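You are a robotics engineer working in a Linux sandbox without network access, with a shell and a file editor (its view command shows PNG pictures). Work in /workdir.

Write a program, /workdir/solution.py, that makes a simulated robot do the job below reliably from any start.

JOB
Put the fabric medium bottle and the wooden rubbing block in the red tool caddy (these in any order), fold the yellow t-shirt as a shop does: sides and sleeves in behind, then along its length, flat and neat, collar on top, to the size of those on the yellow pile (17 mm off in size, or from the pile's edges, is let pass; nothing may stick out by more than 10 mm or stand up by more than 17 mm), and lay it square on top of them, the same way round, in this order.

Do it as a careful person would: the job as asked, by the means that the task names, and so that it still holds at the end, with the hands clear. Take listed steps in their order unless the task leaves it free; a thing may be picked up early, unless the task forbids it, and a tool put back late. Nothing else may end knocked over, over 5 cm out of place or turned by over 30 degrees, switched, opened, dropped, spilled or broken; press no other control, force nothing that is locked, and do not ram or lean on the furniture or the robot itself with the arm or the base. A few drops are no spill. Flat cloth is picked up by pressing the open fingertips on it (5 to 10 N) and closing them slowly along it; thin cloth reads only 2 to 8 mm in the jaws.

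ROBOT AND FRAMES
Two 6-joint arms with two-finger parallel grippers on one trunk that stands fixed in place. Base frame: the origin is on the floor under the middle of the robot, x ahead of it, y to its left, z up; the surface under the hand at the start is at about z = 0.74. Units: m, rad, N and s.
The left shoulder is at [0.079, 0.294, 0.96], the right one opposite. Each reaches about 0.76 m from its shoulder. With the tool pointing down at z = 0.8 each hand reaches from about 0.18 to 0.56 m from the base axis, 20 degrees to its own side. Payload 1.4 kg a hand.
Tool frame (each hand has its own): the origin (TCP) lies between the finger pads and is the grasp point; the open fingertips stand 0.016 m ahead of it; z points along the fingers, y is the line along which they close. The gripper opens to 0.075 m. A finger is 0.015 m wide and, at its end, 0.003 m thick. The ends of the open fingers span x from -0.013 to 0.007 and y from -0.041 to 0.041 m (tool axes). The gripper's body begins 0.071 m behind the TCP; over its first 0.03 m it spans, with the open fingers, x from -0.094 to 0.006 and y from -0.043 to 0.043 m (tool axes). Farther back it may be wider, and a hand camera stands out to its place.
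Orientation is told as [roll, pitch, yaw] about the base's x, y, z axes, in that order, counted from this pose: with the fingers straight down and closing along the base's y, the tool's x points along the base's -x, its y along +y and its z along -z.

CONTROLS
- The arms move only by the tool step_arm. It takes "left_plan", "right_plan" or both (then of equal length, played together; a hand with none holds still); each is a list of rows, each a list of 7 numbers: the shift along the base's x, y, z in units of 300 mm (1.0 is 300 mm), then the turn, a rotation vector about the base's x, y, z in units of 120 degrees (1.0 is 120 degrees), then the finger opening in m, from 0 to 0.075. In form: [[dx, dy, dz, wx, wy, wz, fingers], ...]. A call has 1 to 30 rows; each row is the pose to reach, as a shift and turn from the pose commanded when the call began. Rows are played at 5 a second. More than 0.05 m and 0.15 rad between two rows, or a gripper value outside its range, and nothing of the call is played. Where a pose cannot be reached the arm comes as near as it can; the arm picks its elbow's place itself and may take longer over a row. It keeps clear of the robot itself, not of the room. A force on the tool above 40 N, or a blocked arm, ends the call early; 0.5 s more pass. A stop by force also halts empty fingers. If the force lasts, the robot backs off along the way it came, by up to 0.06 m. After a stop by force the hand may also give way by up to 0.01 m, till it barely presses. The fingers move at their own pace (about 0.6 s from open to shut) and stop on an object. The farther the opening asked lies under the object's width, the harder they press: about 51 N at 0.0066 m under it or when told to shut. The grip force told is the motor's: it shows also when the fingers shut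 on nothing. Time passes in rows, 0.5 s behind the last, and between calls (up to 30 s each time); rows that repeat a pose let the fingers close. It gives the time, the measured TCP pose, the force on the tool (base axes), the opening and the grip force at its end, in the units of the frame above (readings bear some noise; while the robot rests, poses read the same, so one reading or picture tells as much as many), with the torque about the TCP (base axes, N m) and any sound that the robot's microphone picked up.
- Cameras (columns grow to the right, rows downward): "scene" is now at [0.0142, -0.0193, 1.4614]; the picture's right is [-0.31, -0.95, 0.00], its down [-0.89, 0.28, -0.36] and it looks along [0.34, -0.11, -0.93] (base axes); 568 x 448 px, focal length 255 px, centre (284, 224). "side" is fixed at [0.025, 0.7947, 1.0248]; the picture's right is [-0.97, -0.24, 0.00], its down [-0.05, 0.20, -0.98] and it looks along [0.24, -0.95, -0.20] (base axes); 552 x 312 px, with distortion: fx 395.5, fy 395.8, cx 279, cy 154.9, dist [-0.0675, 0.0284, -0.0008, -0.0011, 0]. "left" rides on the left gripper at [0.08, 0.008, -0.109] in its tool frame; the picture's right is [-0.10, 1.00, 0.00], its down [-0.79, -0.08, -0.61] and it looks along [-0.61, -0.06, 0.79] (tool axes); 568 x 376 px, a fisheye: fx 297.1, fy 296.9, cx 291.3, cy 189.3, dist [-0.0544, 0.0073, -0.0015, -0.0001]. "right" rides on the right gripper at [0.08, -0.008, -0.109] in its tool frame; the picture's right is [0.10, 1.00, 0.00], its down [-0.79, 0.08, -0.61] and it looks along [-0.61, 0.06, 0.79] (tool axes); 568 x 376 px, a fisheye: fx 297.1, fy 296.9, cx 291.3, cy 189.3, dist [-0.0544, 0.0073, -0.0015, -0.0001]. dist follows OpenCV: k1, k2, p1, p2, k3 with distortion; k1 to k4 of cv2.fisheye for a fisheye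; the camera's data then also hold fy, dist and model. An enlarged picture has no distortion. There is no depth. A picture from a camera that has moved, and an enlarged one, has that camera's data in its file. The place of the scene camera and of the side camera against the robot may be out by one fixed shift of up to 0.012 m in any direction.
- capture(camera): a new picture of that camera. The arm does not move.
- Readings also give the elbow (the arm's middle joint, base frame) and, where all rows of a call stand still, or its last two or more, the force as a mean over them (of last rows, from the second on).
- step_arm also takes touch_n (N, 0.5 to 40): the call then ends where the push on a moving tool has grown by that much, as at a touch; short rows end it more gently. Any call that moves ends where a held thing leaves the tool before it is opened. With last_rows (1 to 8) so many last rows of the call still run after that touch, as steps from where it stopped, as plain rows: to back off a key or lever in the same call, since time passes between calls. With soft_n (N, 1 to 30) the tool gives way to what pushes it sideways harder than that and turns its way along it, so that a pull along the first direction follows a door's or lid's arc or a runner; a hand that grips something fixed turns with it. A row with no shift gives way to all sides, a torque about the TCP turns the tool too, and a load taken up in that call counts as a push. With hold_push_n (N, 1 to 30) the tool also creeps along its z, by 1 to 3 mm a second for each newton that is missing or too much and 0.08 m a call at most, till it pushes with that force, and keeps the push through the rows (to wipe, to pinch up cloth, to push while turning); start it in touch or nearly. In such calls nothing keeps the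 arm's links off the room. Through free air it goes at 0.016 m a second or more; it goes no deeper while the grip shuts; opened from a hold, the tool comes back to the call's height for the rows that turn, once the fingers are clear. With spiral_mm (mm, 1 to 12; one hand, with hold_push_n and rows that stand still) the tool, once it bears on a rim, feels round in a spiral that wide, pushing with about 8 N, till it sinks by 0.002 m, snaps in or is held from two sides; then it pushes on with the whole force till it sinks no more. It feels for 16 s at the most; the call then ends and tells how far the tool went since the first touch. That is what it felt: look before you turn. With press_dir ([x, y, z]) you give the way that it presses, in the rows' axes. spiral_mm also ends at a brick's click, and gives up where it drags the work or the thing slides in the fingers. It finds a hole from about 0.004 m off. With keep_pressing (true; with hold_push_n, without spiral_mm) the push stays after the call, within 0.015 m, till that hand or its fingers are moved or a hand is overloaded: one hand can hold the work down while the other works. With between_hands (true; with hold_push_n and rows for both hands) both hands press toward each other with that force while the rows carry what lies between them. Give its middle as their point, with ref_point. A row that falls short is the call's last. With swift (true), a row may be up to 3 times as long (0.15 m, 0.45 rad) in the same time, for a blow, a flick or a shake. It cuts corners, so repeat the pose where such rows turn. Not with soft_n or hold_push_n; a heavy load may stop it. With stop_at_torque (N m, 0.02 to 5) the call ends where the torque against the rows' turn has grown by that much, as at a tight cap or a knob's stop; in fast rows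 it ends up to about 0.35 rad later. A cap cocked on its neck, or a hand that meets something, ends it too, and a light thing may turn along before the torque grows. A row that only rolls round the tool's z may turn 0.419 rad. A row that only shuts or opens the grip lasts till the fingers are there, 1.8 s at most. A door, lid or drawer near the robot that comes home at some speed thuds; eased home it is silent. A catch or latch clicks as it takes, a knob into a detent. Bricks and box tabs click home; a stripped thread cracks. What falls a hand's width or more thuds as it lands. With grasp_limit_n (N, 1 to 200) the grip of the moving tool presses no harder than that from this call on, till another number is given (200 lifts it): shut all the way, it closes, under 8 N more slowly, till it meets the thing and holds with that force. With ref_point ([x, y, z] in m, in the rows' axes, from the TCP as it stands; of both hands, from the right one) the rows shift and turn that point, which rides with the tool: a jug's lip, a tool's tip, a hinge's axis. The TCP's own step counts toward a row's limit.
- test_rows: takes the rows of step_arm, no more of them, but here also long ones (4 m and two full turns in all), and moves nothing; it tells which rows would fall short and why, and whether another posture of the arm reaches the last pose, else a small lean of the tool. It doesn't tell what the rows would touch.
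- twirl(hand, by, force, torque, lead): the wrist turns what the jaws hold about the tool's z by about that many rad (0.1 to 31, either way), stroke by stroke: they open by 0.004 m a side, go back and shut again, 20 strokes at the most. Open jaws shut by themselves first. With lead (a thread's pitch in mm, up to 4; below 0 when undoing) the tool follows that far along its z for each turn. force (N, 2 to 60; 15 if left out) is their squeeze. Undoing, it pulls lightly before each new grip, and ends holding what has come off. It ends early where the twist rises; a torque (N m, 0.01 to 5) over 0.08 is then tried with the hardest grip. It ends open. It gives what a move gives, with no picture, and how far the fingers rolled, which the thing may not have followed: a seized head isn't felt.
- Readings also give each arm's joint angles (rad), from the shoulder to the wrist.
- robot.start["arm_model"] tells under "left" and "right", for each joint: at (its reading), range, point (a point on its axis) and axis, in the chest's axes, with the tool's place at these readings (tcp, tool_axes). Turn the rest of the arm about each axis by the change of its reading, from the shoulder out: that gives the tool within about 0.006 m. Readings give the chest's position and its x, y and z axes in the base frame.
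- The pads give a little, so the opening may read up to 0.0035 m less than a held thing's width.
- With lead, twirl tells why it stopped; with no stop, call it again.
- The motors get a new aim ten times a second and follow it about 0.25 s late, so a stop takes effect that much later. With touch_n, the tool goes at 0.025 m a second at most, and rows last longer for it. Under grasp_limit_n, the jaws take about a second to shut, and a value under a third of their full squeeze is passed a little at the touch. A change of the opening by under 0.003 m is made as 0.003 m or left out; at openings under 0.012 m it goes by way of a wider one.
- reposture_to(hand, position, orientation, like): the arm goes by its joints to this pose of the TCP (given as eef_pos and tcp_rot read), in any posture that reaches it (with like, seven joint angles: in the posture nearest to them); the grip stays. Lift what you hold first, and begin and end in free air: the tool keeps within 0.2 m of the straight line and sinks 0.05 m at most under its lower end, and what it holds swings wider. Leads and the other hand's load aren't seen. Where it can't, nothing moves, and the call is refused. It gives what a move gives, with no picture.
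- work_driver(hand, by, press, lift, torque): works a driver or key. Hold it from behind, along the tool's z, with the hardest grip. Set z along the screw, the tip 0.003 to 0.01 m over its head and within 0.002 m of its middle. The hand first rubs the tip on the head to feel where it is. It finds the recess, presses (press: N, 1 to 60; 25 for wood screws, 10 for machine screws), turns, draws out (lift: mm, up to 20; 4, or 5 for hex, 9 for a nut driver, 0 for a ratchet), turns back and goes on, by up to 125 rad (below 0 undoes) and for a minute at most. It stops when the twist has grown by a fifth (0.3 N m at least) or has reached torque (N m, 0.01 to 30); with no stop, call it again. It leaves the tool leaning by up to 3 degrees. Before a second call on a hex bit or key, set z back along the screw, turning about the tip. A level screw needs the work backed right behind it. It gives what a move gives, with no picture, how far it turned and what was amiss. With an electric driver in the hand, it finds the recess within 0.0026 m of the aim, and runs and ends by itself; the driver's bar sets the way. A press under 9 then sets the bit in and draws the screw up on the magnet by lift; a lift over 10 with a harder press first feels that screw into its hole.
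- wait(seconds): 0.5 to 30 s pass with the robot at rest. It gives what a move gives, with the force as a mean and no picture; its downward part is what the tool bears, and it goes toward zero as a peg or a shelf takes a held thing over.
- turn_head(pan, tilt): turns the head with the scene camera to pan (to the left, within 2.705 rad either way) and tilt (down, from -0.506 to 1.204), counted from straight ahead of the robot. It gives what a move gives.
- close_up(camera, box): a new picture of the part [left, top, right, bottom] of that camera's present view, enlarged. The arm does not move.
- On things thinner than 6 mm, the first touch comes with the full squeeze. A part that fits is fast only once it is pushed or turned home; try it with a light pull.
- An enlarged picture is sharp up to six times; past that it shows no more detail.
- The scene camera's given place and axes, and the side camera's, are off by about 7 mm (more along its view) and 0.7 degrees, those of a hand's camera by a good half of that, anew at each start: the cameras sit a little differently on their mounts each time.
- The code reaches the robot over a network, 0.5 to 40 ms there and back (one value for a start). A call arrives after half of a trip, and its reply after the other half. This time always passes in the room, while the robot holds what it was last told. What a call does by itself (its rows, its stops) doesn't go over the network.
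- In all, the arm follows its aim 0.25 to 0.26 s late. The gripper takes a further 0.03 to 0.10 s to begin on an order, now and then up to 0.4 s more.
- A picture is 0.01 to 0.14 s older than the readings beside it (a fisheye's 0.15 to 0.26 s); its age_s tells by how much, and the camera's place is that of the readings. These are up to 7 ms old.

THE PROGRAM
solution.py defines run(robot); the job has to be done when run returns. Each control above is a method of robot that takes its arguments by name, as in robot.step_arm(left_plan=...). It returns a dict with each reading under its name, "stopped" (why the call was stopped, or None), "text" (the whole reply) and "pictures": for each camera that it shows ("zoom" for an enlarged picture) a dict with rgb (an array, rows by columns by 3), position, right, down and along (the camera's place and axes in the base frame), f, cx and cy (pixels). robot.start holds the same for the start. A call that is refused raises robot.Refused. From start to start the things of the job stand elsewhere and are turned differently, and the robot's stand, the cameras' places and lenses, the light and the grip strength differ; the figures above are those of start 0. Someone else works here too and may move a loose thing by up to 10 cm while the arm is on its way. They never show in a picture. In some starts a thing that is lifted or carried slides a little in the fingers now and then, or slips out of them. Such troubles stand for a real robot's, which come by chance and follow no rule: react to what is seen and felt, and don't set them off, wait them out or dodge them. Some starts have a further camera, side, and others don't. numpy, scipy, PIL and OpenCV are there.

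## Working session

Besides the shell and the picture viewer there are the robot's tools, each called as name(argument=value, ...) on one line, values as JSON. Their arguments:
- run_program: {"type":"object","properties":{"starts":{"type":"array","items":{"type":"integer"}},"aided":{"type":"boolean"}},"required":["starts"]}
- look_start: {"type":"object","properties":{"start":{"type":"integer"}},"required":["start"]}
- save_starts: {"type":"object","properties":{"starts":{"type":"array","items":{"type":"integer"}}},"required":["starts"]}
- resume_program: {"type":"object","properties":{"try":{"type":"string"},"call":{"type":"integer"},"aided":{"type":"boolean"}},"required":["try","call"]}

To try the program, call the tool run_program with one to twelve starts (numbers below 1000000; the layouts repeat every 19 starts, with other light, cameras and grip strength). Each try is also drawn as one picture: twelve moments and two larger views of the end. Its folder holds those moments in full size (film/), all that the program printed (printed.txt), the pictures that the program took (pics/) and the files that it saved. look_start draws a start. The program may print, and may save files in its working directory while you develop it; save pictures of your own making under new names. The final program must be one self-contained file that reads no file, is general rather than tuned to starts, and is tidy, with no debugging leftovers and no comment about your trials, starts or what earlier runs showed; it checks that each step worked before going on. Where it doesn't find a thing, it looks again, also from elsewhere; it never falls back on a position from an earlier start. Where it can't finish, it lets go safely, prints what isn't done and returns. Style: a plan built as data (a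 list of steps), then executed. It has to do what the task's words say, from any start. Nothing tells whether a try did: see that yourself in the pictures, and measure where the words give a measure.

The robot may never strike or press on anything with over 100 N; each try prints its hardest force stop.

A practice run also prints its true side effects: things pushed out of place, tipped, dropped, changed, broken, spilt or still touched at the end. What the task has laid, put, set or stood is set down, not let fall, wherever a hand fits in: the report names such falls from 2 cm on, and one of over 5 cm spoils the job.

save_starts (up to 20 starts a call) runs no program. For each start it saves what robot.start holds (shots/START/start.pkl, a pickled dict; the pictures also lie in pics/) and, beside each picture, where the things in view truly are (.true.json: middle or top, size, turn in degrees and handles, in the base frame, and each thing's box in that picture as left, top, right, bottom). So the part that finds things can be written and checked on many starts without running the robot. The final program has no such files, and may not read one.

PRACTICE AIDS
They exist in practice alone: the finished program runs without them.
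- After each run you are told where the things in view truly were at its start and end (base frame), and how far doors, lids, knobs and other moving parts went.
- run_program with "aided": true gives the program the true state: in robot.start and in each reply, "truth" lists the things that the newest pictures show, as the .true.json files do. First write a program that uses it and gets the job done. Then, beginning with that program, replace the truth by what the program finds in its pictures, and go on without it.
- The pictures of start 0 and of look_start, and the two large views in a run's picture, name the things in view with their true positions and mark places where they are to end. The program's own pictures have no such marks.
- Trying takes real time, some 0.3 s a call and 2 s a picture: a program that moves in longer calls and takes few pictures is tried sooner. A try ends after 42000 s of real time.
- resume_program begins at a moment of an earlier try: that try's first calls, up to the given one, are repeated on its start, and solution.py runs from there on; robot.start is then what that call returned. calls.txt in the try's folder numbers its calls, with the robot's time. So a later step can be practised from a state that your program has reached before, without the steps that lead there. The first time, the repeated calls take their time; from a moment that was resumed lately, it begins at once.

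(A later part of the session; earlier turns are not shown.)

```bash
cd /workdir; cat src/d_arms.py
```

```text
# ---------------------------------------------------------------- arms

SHOULDERS = {"left": np.array([0.06, 0.3, 0.96]), "right": np.array([0.06, -0.3, 0.96])}
OTHER = {"left": "right", "right": "left"}
UPPER_ARM, FOREARM, CRANK = 0.264, np.hypot(0.245, 0.06), np.arctan2(0.06, 0.245)
JOINT_LOWS = np.array([-1.536, 0.035, -1.536, 0.035, -2.059]) + 0.05
JOINT_HIGHS = np.array([2.059, 3.054, 1.536, 3.107, 2.059]) - 0.05
LEAST_SLACK = 0.022
FINGERS_DOWN = np.diag([-1.0, 1.0, -1.0])
TCP_TO_TIP = np.array([-0.003, 0.0, 0.016])
# What sticks out of a hand, in tool axes from the fingertips: the wrist, the camera, the racks and
# the heels of the fingers; and the room that each, and last the wrist's motor, needs from things.
HAND_PARTS = np.array([(-0.041, 0, -0.1823), (0.083, 0, -0.125), (-0.04, 0.08, -0.10), (-0.04, -0.08, -0.10),
                       (-0.091, 0.043, -0.087), (-0.091, -0.043, -0.087)])
PART_ROOM = np.array([0.05, 0.028, 0.02, 0.02, 0.008, 0.008, 0.046])
WRIST_MOTOR = 0.06
# The room that the upper arm, the forearm and the hand's parts need from the other arm.
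ARM_ROOM = np.array([0.085] * 4 + [0.065] + [0.075] * 5 + [0.05] + [0.075, 0.025, 0.02, 0.02, 0.012, 0.012, 0.02])
# Boxes as (least corner, greatest corner).
TABLE = (-1, -2, 0), (2, 2, TABLE_Z + 0.008)
PLATFORM = (-1, -0.46, 0), (0.178, 0.46, 0.842)
ROW_SHIFT, ROW_TURN = 0.043, 0.14
# How far an arm may lie from its readings, as a shift and an angle for each joint, and how much of that is play.
ARM_ERRORS = np.array([0.012, 0.01, 0.008, *np.radians([0.7, 0.4, 0.9, 3.0, 2.0, 1.5])])
ARM_PLAY = np.array([0.0015, 0.0015, 0.001, *np.radians([0.1, 0.1, 0.1, 0.5, 0.45, 0.4])])
DOWNWARD = {"press_dir": [0, 0, -1]}


def lean_changes(most_yaw, most_roll):
    """Changes of (yaw, pitch, roll), the least disturbing first."""
    changes = np.stack(np.meshgrid(np.arange(-most_yaw, most_yaw + 1, 6), np.arange(-60, 61, 2),
                                   np.arange(-most_roll, most_roll + 1, 3)), -1).reshape(-1, 3)
    return changes[np.argsort(np.square(changes * [1.5, 1, 1]).sum(1), kind="stable")]


ANY_CHANGES, PINCH_CHANGES = lean_changes(12, 63), lean_changes(48, 0)


def attitude(lean):
    """Tool axes for (yaw, pitch, roll). Pitch swings the fingertips ahead, roll swings them to the left."""
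    yaw, pitch, roll = np.moveaxis(np.asarray(lean, float), -1, 0)
    return Rotation.from_euler("ZXY", np.stack([yaw, roll, -pitch], -1), degrees=True).as_matrix() @ FINGERS_DOWN


@dataclass(frozen=True)
class Pose:
    """Where the fingertips are, how the hand leans and how far it is open."""
    tip: np.ndarray
    lean: np.ndarray
    opening: float

    @property
    def tcp(self):
        return self.tip - attitude(self.lean) @ TCP_TO_TIP

    def shifted(self, shift):
        return replace(self, tip=self.tip + shift)

    def opened(self, opening):
        return replace(self, opening=opening)

    def towards(self, other, part):
        return Pose(self.tip + part * (other.tip - self.tip),
                    np.add(self.lean, part * np.subtract(other.lean, self.lean)), other.opening)

    def row_to(self, other):
        turn = Rotation.from_matrix(attitude(other.lean) @ attitude(self.lean).T).as_rotvec()
        return [*(other.tcp - self.tcp) / 0.3, *turn / np.radians(120), other.opening]


PARKED = {"left": Pose(np.array([0.38, 0.42, 1.12]), (15, 60, 0), 0.045),
          "right": Pose(np.array([0.42, -0.42, 1.28]), (-15, 80, 0), 0.045)}


def arm_shape(hand, tip, axes):
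    """For each set of tool axes: points along the arm, and how much more it could stretch (0 past a joint's end)."""
    parts = tip + HAND_PARTS @ axes.transpose(0, 2, 1)
    wrist = parts[:, 0] - SHOULDERS[hand]
    azimuth = np.arctan2(wrist[:, 1], wrist[:, 0])
    turned = Rotation.from_euler("z", -azimuth[:, None]).as_matrix() @ axes @ FINGERS_DOWN
    pitch = np.arctan2(turned[:, 0, 2], turned[:, 2, 2])
    # Places in the arm's plane are complex numbers: up + outward * 1j.
    far = wrist[:, 2] + 1j * (np.hypot(wrist[:, 0], wrist[:, 1]) - 0.02) + 0.074 * np.exp(1j * pitch)
    bend = np.arccos(np.clip((abs(far) ** 2 - UPPER_ARM ** 2 - FOREARM ** 2) / (2 * UPPER_ARM * FOREARM), -1, 1))
    shoulder = np.angle(far) - np.angle(UPPER_ARM + FOREARM * np.exp(1j * bend))
    joints = np.stack([shoulder, bend + CRANK, pitch + np.pi - shoulder - bend - CRANK,
                       np.arccos(np.clip(turned[:, 1, 2], -1, 1)), np.arctan2(turned[:, 1, 0], turned[:, 1, 1])], 1)
    chain = np.hstack([np.outer(np.exp(1j * shoulder), np.linspace(0.05, UPPER_ARM, 5)),
                       far[:, None] - np.outer(np.exp(1j * (shoulder + bend + CRANK)), np.linspace(0.245, 0, 6)),
                       (far - (0.074 - 1j * WRIST_MOTOR) * np.exp(1j * pitch))[:, None]])
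    outward, azimuth = chain.imag + 0.02, azimuth[:, None]
    links = SHOULDERS[hand] + np.stack([outward * np.cos(azimuth), outward * np.sin(azimuth), chain.real], -1)
    within = ((joints > JOINT_LOWS) & (joints < JOINT_HIGHS)).all(1)
    return np.concatenate([links[:, :-1], parts, links[:, -1:]], 1), (UPPER_ARM + FOREARM - abs(far)) * within


def leverage(hand, pose):
    """How the fingertips shift and turn with a shift of the whole arm and with an error in each of its six joints."""
    axes, shoulder = attitude([pose.lean]), SHOULDERS[hand]
    elbow, forearm, wrist = arm_shape(hand, pose.tip, axes)[0][0, [4, 10, 11]]
    across = normed(np.cross(UP, wrist - shoulder))
    joints = np.array([UP, across, across, across, normed(np.cross(across, wrist - forearm)), axes[0, :, 2]])
    levers = pose.tip - np.array([shoulder, shoulder, elbow, forearm, wrist, wrist])
    return np.hstack([np.eye(6, 3), np.hstack([np.cross(joints, levers), joints]).T])


def spaced(at, ends, pace):
    """Evenly spaced rows ({hand: pose}) from one row to another."""
    need = 0.0
    for hand, end in ends.items():
        yaw, pitch, roll = np.radians(np.abs(np.subtract(end.lean, at[hand].lean)))
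        need = max(need, np.linalg.norm(end.tip - at[hand].tip) / pace, np.hypot(yaw + pitch, roll) / ROW_TURN)
    count = max(1, int(np.ceil(need - 1e-6)))
    return [{hand: at[hand].towards(end, k / count) for hand, end in ends.items()} for k in range(1, count + 1)]


class Arms:
    """Moves the hands. Places are as the scene camera sees them; `errors` are what the arms' readings miss of that."""

    def __init__(self, robot):
        self.robot = robot
        self.reading = robot.start
        self.obstacles = {"table": TABLE, "platform": PLATFORM}
        self.errors = {hand: np.zeros(9) for hand in HANDS}
        self.doubts = {hand: np.diag(ARM_ERRORS) ** 2 for hand in HANDS}
        self.aim = {hand: self.measured(hand) for hand in HANDS}

    def width(self, hand):
        return self.reading[hand + "_width"]

    def offset(self, hand, pose):
        """How far the fingertips truly lie from where they are read, in some pose."""
        return leverage(hand, pose)[:3] @ self.errors[hand]

    def as_read(self, hand, pose):
        return pose.shifted(-self.offset(hand, pose))

    def read(self, hand):
        turn = Rotation.from_euler("xyz", self.reading[hand + "_tcp_rot"])
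        yaw, roll, pitch = turn.as_euler("ZXY", degrees=True)
        tip = self.reading[hand + "_eef_pos"] + turn.apply(FINGERS_DOWN @ TCP_TO_TIP)
        return Pose(tip, np.array([yaw, -pitch, roll]), min(self.width(hand), 0.075))

    def measured(self, hand):
        pose = self.read(hand)
        return pose.shifted(self.offset(hand, pose))

    def levelled(self, hand, pose):
        """The pose, rolled against the hand's present error, so that both fingertips are truly as high."""
        twist = np.degrees(leverage(hand, pose)[3:5] @ self.errors[hand])
        error = self.measured(hand).lean[2] - self.aim[hand].lean[2] + twist @ unit(pose.lean[0])
        return replace(pose, lean=pose.lean - np.clip([0, 0, error], -7, 7))

    def set_errors(self, hand, errors):
        self.aim[hand] = self.aim[hand].shifted(leverage(hand, self.aim[hand])[:3] @ (errors - self.errors[hand]))
        self.errors[hand] = errors

    def correct(self, hand, shift):
        """Notes that the whole arm lies so much farther on than was thought."""
        self.set_errors(hand, self.errors[hand] + np.pad(shift, (0, 6)))

    def calibrate(self, hand, view, outline):
        """Weighs what a hand's camera shows of an outline against what is known of the arm (a Kalman step).

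        Returns the view from where the camera truly is, or None if the outline is not seen.
        """
        pose = self.read(hand)
        levers, doubt = leverage(hand, pose), self.doubts[hand] + np.diag(ARM_PLAY) ** 2
        expected, spread = levers @ self.errors[hand], levers @ doubt @ levers.T
        view, tip = view.moved(expected, pose.tip), pose.tip + expected[:3]
        fit = register(view, outline, tip, spread, noise=5.0)
        if fit.matched < 160 or np.linalg.norm(fit.motion[:3]) > 0.04:
            return None
        gain = doubt @ levers.T
        self.set_errors(hand, self.errors[hand] + gain @ np.linalg.solve(spread, fit.motion))
        self.doubts[hand] = doubt - gain @ np.linalg.solve(np.eye(6) + fit.knowledge @ spread, fit.knowledge) @ gain.T
        return view.moved(fit.motion, tip)

    def allows(self, hand, tip, leans, other=None, margin=0.005, slack=LEAST_SLACK):
        """For each lean, whether the hand can be at tip with it, clear of things and of the other hand's pose."""
        leans = np.atleast_2d(leans)
        offset = self.offset(hand, Pose(tip, leans[0], 0.0))
        points, spare = arm_shape(hand, tip - offset, attitude(leans))
        free = spare > slack
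        parts = points[:, -len(PART_ROOM):]
        for low, high in [PLATFORM, *(np.subtract(box, offset) for box in self.obstacles.values())]:
            free &= (np.linalg.norm(parts - np.clip(parts, low, high), axis=2) > PART_ROOM).all(1)
        if other is not None:
            others = arm_shape(OTHER[hand], self.as_read(OTHER[hand], other).tip, attitude([other.lean]))[0][0]
            gaps = np.linalg.norm(points[free][:, :, None] - others, axis=3) - ARM_ROOM - ARM_ROOM[:, None]
            free[free] = (gaps > margin).all((1, 2))
        return free

    def posture(self, hand, pose, changes=ANY_CHANGES, **limits):
        """The pose, leaning as little otherwise as the arm needs; None if no lean will do."""
        for some in np.split(changes, [1, 100, 500, 1500, 3000, 6000]):
            if len(some):
                free = self.allows(hand, pose.tip, pose.lean + some, **limits)
                if free.any():
                    return replace(pose, lean=pose.lean + some[free.argmax()])
        return None

    def move(self, ways, pace=ROW_SHIFT):
        """Takes each hand through its list of poses, leaning as it has to. Returns whether they got through."""
        for margin in (0.005, 0.02, 0.035):
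            rows = self._route(ways, pace, margin)
            samples = [rows[k] for k in np.linspace(0, len(rows) - 1, min(len(rows), 30)).round().astype(int)]
            if "fall short" not in self.robot.test_rows(**self._plans(samples))["text"]:
                return self.play(rows)
        raise Trouble("an arm finds no clear way")

    def _route(self, ways, pace, margin):
        """The rows along the ways. Where both hands move, the left one makes room for the right one."""
        rows, at = [], self.aim
        for leg in zip(*ways.values()):
            ends = dict(zip(ways, leg))
            for row in spaced(at, ends, pace):
                for hand in sorted(row, reverse=True):
                    other = None if hand == "right" and "left" in row else {**self.aim, **row}[OTHER[hand]]
                    row[hand] = (self.posture(hand, row[hand], other=other, margin=margin)
                                 or self.posture(hand, row[hand], other=other, margin=-0.01, slack=0.008) or row[hand])
                rows.append(row)
            at = ends
        return rows

    def _plans(self, rows):
        starts = {hand: self.as_read(hand, self.aim[hand]) for hand in rows[0]}
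        return {hand + "_plan": [start.row_to(self.as_read(hand, row[hand])) for row in rows] for hand, start in starts.items()}

    def play(self, rows, pace=ROW_SHIFT, **options):
        """Plays rows ({hand: pose}) as they are. Returns whether they ran to their end."""
        rows = [row for at, ends in zip([self.aim] + rows, rows) for row in spaced(at, ends, pace)]
        for part in np.array_split(np.array(rows), -(-len(rows) // 30)):
            self.reading = self.robot.step_arm(**self._plans(part), **options)
            ended = self.reading["stopped"] is None and "out of reach" not in self.reading["text"]
            for hand, pose in part[-1].items():
                self.aim[hand] = pose if ended else self.measured(hand).opened(pose.opening)
                if "hold_push_n" in options:
                    sink = self.measured(hand).tip[2] - 0.006 - self.aim[hand].tip[2]
                    self.aim[hand] = self.aim[hand].shifted(sink * UP)
            if not ended:
                return False
        return True

    def settle(self, goals, keep=np.eye(3)):
        """Takes up most of the lag of the soft joints. `keep` projects out directions that must not be forced."""
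        misses = {hand: keep @ (goal.tip - self.measured(hand).tip) for hand, goal in goals.items()}
        row = {hand: self.aim[hand].shifted(np.clip(0.7 * miss, -0.012, 0.012))
               for hand, miss in misses.items() if np.linalg.norm(miss) > 0.0035}
        if row:
            self.play([row])

    def grip(self, hands, opening, **options):
        return self.play([{hand: self.aim[hand].opened(opening) for hand in hands}], **options)

    def touch_down(self, hands, force):
        """Lets the hands creep down until they press with the force. Returns whether all of them do."""
        for _ in range(6):
            heights = {hand: self.measured(hand).tip[2] for hand in hands}
            self.play([{hand: self.aim[hand] for hand in hands}] * 3, hold_push_n=force, **DOWNWARD)
            hands = [hand for hand, z in heights.items()
                     if z - self.measured(hand).tip[2] > 0.0015 or self.reading[hand + "_wrist_force"][2] < force]
            if not hands:
                break
        return not hands

    def park(self, hands=HANDS, rise=0.05):
        """Takes the hands out of the scene camera's way, where the commanded poses are set anew."""
        self.move({hand: [self.aim[hand].shifted(rise * UP), PARKED[hand]] for hand in hands})
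        for hand in hands:
            turn = Rotation.from_matrix(attitude(self.aim[hand].lean) @ FINGERS_DOWN)
            self.reading = self.robot.reposture_to(
                hand=hand, position=self.as_read(hand, self.aim[hand]).tcp.tolist(),
                orientation=turn.as_euler("xyz").tolist(), like=list(self.reading[hand + "_joint angles"]))
```

```bash
cd /workdir; cat src/e_job.py
```

```text
# ---------------------------------------------------------------- the job

class Job:
    """The robot, and what is known of the table."""

    def __init__(self, robot):
        self.robot = robot
        self.arms = Arms(robot)
        self.overview = None
        self.scene_error = np.zeros(6)
        self.camera_shifts = {hand: [] for hand in HANDS}
        self.table_edge = None
        self.shirt = None
        self.marks = None
        self.packet_length = None
        self.packet_edges = None
        self.pile = None
        self.pile_top = None
        self.pile_home = None
        self.caddy = None
        self.things = {}

    def scene_view(self, picture):
        view = View(picture)
        return view.moved(self.scene_error, view.position)

    def look_round(self):
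        self.overview = self.scene_view(self.robot.capture(camera="scene")["pictures"]["scene"])
        return self.overview

    def look(self, box):
        """An enlarged scene picture of a box on the table."""
        corners = [(x, y, z) for x in box[:2] for y in box[2:] for z in (TABLE_Z, TABLE_Z + 0.1)]
        pixels = np.clip(self.overview.project(corners), 0, self.overview.light.shape[::-1]).astype(int)
        reply = self.robot.close_up(camera="scene", box=[*pixels.min(0).tolist(), *pixels.max(0).tolist()])
        return self.scene_view(reply["pictures"]["zoom"])

    def sight(self, hand, outline):
        """Learns where a hand truly is from how its camera sees a known outline. Returns its view if it does."""
        view, pose = View(self.robot.capture(camera=hand)["pictures"][hand]), self.arms.read(hand)
        axes, shifts = attitude(pose.lean), self.camera_shifts[hand]
        if pose.opening > 0.04 and self.arms.aim[hand].opening > 0.04 and pose.tip[2] > CLOTH_Z + 0.04:
            fingertips = pose.tip + [(0.01, side * (pose.opening / 2 + 0.0015), 0) for side in (1, -1)] @ axes.T
            shift = camera_shift(view, fingertips)
            shifts += [] if shift is None else [shift @ axes]
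        view.position = view.position + axes @ np.median(shifts or [np.zeros(3)], 0)
        return self.arms.calibrate(hand, view, outline)

    def approach(self, goals):
        """Brings the hands in from above and from the left, which takes up the play in the joints alike each time."""
        self.arms.move({hand: [goal.shifted(raised(0.028 * unit(heading(goal.tip - SHOULDERS[hand]) + 90), 0.02)), goal]
                        for hand, goal in goals.items()})

    def home_in(self, goals, outline):
        """Brings the hands to their goals, looks, and returns how far each trails its command."""
        self.approach(goals)
        for hand in goals:
            self.sight(hand, outline)
        return {hand: self.arms.measured(hand).tip - self.arms.aim[hand].tip for hand in goals}

    def avoid(self, name, points, top):
        box = box_round(points, 0.0)
        self.arms.obstacles[name] = ((box[0], box[2], 0.0), (box[1], box[3], top))

    def set_pile(self, frame, top):
        self.pile, self.pile_top = frame, top
        self.avoid("pile", frame.at(CORNERS * [FOLDED_LENGTH, FOLDED_WIDTH]), top)


def shirt_box(frame):
    return box_round(frame.place(SHIRT_OUTLINE), 0.03)


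def see_print(job, near, z):
    """Looks for the print on top of the pile, first near a point, then all over the table. Also returns the view."""
    for _ in range(3):
        box = box_round(near, 0.19)
        view = job.look(box)
        for oval in find_prints(view, box, z):
            if not is_shirts_print(job, oval) and np.linalg.norm(oval.origin - near) < 0.12:
                return oval, view
        ovals = find_prints(job.look(TABLE_AREA), TABLE_AREA, z)
        near = next((oval.at(-PRINT_ON_PILE) for oval in ovals if not is_shirts_print(job, oval)), near)
    raise Trouble("the pile is not in view")


def is_shirts_print(job, oval):
    return job.shirt and np.linalg.norm(job.shirt.local(oval.origin) - [PRINT_ON_SHIRT, PRINT_FROM_COLLAR], axis=1).min() < 0.08


def see_pile(job, near):
    """The frame of the top shirt of the pile: the origin in its middle, u toward the collar."""
    oval, view = see_print(job, near, PILE_Z)
    guess = oval.shifted(-PRINT_ON_PILE)
    return (fit_outline(view, guess, PILE_OUTLINE) or [guess])[0]


def survey(job):
    """Finds the shirt, the pile and the table's edge, and brings the cameras and the hands to agree."""
    arms = job.arms
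    arms.park(rise=0.0)
    for pan, tilt in ((-0.15, 1.0), (-0.3, 1.1), (0.0, 0.9)):
        job.robot.turn_head(pan=pan, tilt=tilt)
        guess = guess_shirt(job.look_round())
        view = guess and job.look(shirt_box(guess))
        fit = guess and fit_outline(view, guess, SHIRT_OUTLINE, tilt=0.02)
        if fit:
            break
    else:
        raise Trouble("no flat t-shirt in view")
    shirt, job.scene_error = fit
    outline = chart(view.moved(job.scene_error, view.position), shirt_box(shirt), CLOTH_Z)
    arms.move({"left": [Pose(raised(shirt.at((0.1, 0.15)), 0.88), (-30, 0, 0), 0.045)],
               "right": [Pose(raised(shirt.at((0.28, -0.13)), 0.88), (0, 20, 0), 0.045)]})
    for hand in HANDS:
        job.sight(hand, outline)
    common = np.mean([arms.offset(hand, arms.aim[hand]) for hand in HANDS], 0) @ LEVEL
    job.scene_error[:3] -= common
    job.shirt = Frame(shirt.origin - common[:2], shirt.angle)
    for hand in HANDS:
        arms.correct(hand, -common)
    arms.park(rise=0.0)

    view = job.look_round()
    green = view.patches(view.colour("table"), TABLE_AREA, [TABLE_Z], 0.01, cell=0.002)[0]
    job.table_edge = np.percentile(green[:, 0], 0.2)
    arms.obstacles["wall"] = ((-1, -2, 0), (2, green[:, 1].min() + 0.008, 2))
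    others = [patch.mean(0) for patch in cloth_patches(view, TABLE_AREA, [PILE_Z], 0.02, cell=0.003)
              if np.linalg.norm(patch.mean(0) - job.shirt.at(SHIRT_MIDDLE)) > 0.2]
    job.pile_home = see_pile(job, (others or [job.shirt.origin])[0])
    job.set_pile(job.pile_home, PILE_Z)


# ---------------------------------------------------------------- the caddy

@dataclass(frozen=True)
class Thing:
    """Something to be put away. `place` and `set_yaws` are in the caddy's frame."""
    name: str
    find: object
    size: tuple
    height: float
    grip_height: float
    opening: float
    place: tuple
    set_yaws: tuple


BOTTLE = Thing("bottle", find_bottle, (0.04, 0.04), 0.1, 0.046, 0.075, (-0.05, 0.008), (-10, -30, 10))
BLOCK = Thing("block", find_block, (0.07, 0.042), 0.034, 0.026, 0.064, (0.032, -0.003), (12, 24, 36))
CARRY_HEIGHT = 0.08
CADDY_VIEWPOINT = (-0.05, -0.15)


def in_caddy(job, frame):
    return (abs(job.caddy.local(frame.origin)) < CADDY_SIZE / 2 - 0.015).all()


def look_for(job, thing):
    """Looks for a thing and the caddy, first where they are kept, then all over the table."""
    middle = job.shirt.at(SHIRT_MIDDLE)
    for box in ((job.table_edge - 0.01, middle[0] + 0.17, middle[1] + 0.08, middle[1] + 0.52),
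                (job.table_edge - 0.01, middle[0] + 0.35, middle[1] - 0.3, middle[1] + 0.6)):
        view = job.look(box)
        job.caddy = find_caddy(view, box) or job.caddy
        job.things = {other: other.find(view, box) for other in (BOTTLE, BLOCK)}
        if job.things[thing] and job.caddy:
            job.avoid("caddy", job.caddy.at(CORNERS * CADDY_SIZE), TABLE_Z + CADDY_HEIGHT)
            return job.things[thing]
    return None


def finger_room(job, thing, grip):
    """The least gap between the open fingers, set round `grip`, and whatever stands beside a thing."""
    fingers = grip.at([(0, side * (thing.opening / 2 + 0.003)) for side in (1, -1)])
    others = [(frame, other.size) for other, frame in job.things.items() if frame and other is not thing]
    return min(np.linalg.norm(np.maximum(abs(frame.local(fingers)) - np.divide(size, 2), 0), axis=1).min()
               for frame, size in others + [(job.caddy, CADDY_SIZE)])


def roomiest(job, thing, grip):
    """The grip, shifted sideways so that a finger beside a neighbour goes down the middle of the gap."""
    play = (thing.opening - thing.size[1]) / 2
    return grip.shifted((0, max(np.linspace(-0.005, 0.005, 11), key=lambda aside: min(
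        finger_room(job, thing, grip.shifted((0, aside))), play - abs(aside)))))


def hold_pose(thing, point, floor, lean):
    return Pose(raised(point, TABLE_Z + floor + thing.grip_height) + attitude(lean) @ TCP_TO_TIP, lean, thing.opening)


def grips(job, thing, frame):
    """The left hand's poses for taking a thing and for setting it in the caddy, with one pitch for both."""
    azimuth = heading(frame.origin - SHOULDERS["left"][:2])
    if thing is BOTTLE:
        yaws = sorted(0.7 * azimuth + np.array(sorted(range(-80, 81, 10), key=abs)),
                      key=lambda yaw: -min(finger_room(job, thing, Frame(frame.origin, yaw)), 0.025))
    else:
        yaws = [(frame.angle - azimuth + 70) % 180 + azimuth - 70]
    for roll, yaw, pitch, set_yaw in itertools.product((0, -10, 10, -20, 20), yaws, sorted(range(-36, 40, 2), key=abs), thing.set_yaws):
        poses = (hold_pose(thing, roomiest(job, thing, Frame(frame.origin, yaw)).origin, 0.0, (yaw, pitch, roll)),
                 hold_pose(thing, job.caddy.at(thing.place), 0.004, (job.caddy.angle + set_yaw, pitch, 0)))
        if all(job.arms.allows("left", pose.tip, pose.lean)[0] for pose in poses):
            return poses
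    raise Trouble(f"the {thing.name} is out of reach")


def left_hand_view(job):
    return job.sight("left", job.shirt.place(SHIRT_OUTLINE))


def hover_over(job, thing, frame):
    """Brings the left hand over a thing, following it if it has been moved. Returns where it is."""
    for _ in range(3):
        take, _ = grips(job, thing, frame)
        job.arms.move({"left": [replace(take, tip=raised(take.tip, max(TABLE_Z + thing.height + 0.03, 0.825)))]})
        view = left_hand_view(job)
        seen = thing.find(view, box_round(frame.origin, 0.15)) if view else frame
        if seen is None or np.linalg.norm(seen.origin - frame.origin) < 0.025:
            return seen
        frame = seen
    return None


def holds(job, thing):
    return abs(job.arms.width("left") - thing.size[1]) < 0.011


def pick_up(job, thing, take):
    """Lowers the open fingers round a thing, a little to one side if a finger lands on something, and lifts it."""
    arms = job.arms
    arms.move({"left": [replace(take, tip=raised(take.tip, arms.aim["left"].tip[2]))]}, 0.03)
    for aside in (0.0, -0.004, 0.004, -0.008):
        above = take.shifted(raised(aside * unit(take.lean[0] + 90), thing.height - thing.grip_height + 0.034))
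        arms.move({"left": [above]}, 0.03)
        for _ in range(2):
            arms.settle({"left": above}, keep=LEVEL)
        sink = arms.measured("left").tip[2] - take.tip[2]
        arms.play([{"left": arms.aim["left"].shifted(-sink * UP)}], pace=0.01, touch_n=12)
        if arms.measured("left").tip[2] < take.tip[2] + 0.009:
            arms.grip(["left"], 0.0, grasp_limit_n=35)
            return holds(job, thing) and arms.move({"left": [take.shifted(CARRY_HEIGHT * UP).opened(0.0)]}, 0.03)
        arms.play([{"left": arms.aim["left"].shifted(0.02 * UP)}])
    return False


def set_in_caddy(job, thing, put):
    """Looks at the caddy from beside it, then lowers what the left hand holds onto its floor."""
    arms = job.arms
    above = put.shifted(CARRY_HEIGHT * UP).opened(0.0)
    if not arms.move({"left": [replace(above, tip=raised(job.caddy.at(CADDY_VIEWPOINT), above.tip[2]))]}, 0.03):
        return
    view = left_hand_view(job)
    caddy = view and find_caddy(view, box_round(job.caddy.origin, 0.25)) or job.caddy
    above = above.shifted(raised(caddy.at(thing.place) - job.caddy.at(thing.place), 0.0))
    if not arms.move({"left": [above.shifted(raised(-0.1 * caddy.axes[1], 0.0)), above]}, 0.03):
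        return
    for _ in range(2):
        arms.settle({"left": above})
        arms.play([{"left": arms.aim["left"].shifted(-(CARRY_HEIGHT + 0.012) * UP)}], pace=0.008, touch_n=6)
        if arms.measured("left").tip[2] < put.tip[2] + 0.024 or not holds(job, thing):
            return
        inward = caddy.at(np.multiply(thing.place, (0.6, 0))) - caddy.at(thing.place)
        arms.play([{"left": above}, {"left": (above := above.shifted(raised(inward, 0.0)))}], pace=0.03)


def set_down_and_clear(job, hand, thing):
    """Lowers whatever the hand still holds until it is borne, opens the fingers and parks the hand."""
    arms = job.arms
    lowest = TABLE_Z + thing.grip_height - 0.024
    if holds(job, thing) and arms.measured(hand).tip[2] > lowest + 0.036:
        arms.play([{hand: replace(arms.aim[hand], tip=raised(arms.aim[hand].tip, lowest))}], pace=0.008, touch_n=6)
    arms.grip([hand], max(0.056, arms.aim[hand].opening), grasp_limit_n=200)
    arms.park([hand], rise=max(0.88 - arms.aim[hand].tip[2], 0.0))


def put_in_caddy(job, thing):
    for _ in range(6):
        frame = look_for(job, thing)
        if frame is None:
            continue
        if in_caddy(job, frame):
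            job.avoid(thing.name, frame.at(CORNERS * 0.024), TABLE_Z + thing.height + 0.004)
            return
        frame = hover_over(job, thing, frame)
        if frame:
            take, put = grips(job, thing, frame)
            if pick_up(job, thing, take):
                set_in_caddy(job, thing, put)
        set_down_and_clear(job, "left", thing)
    raise Trouble(f"the {thing.name} is not in the caddy")
```

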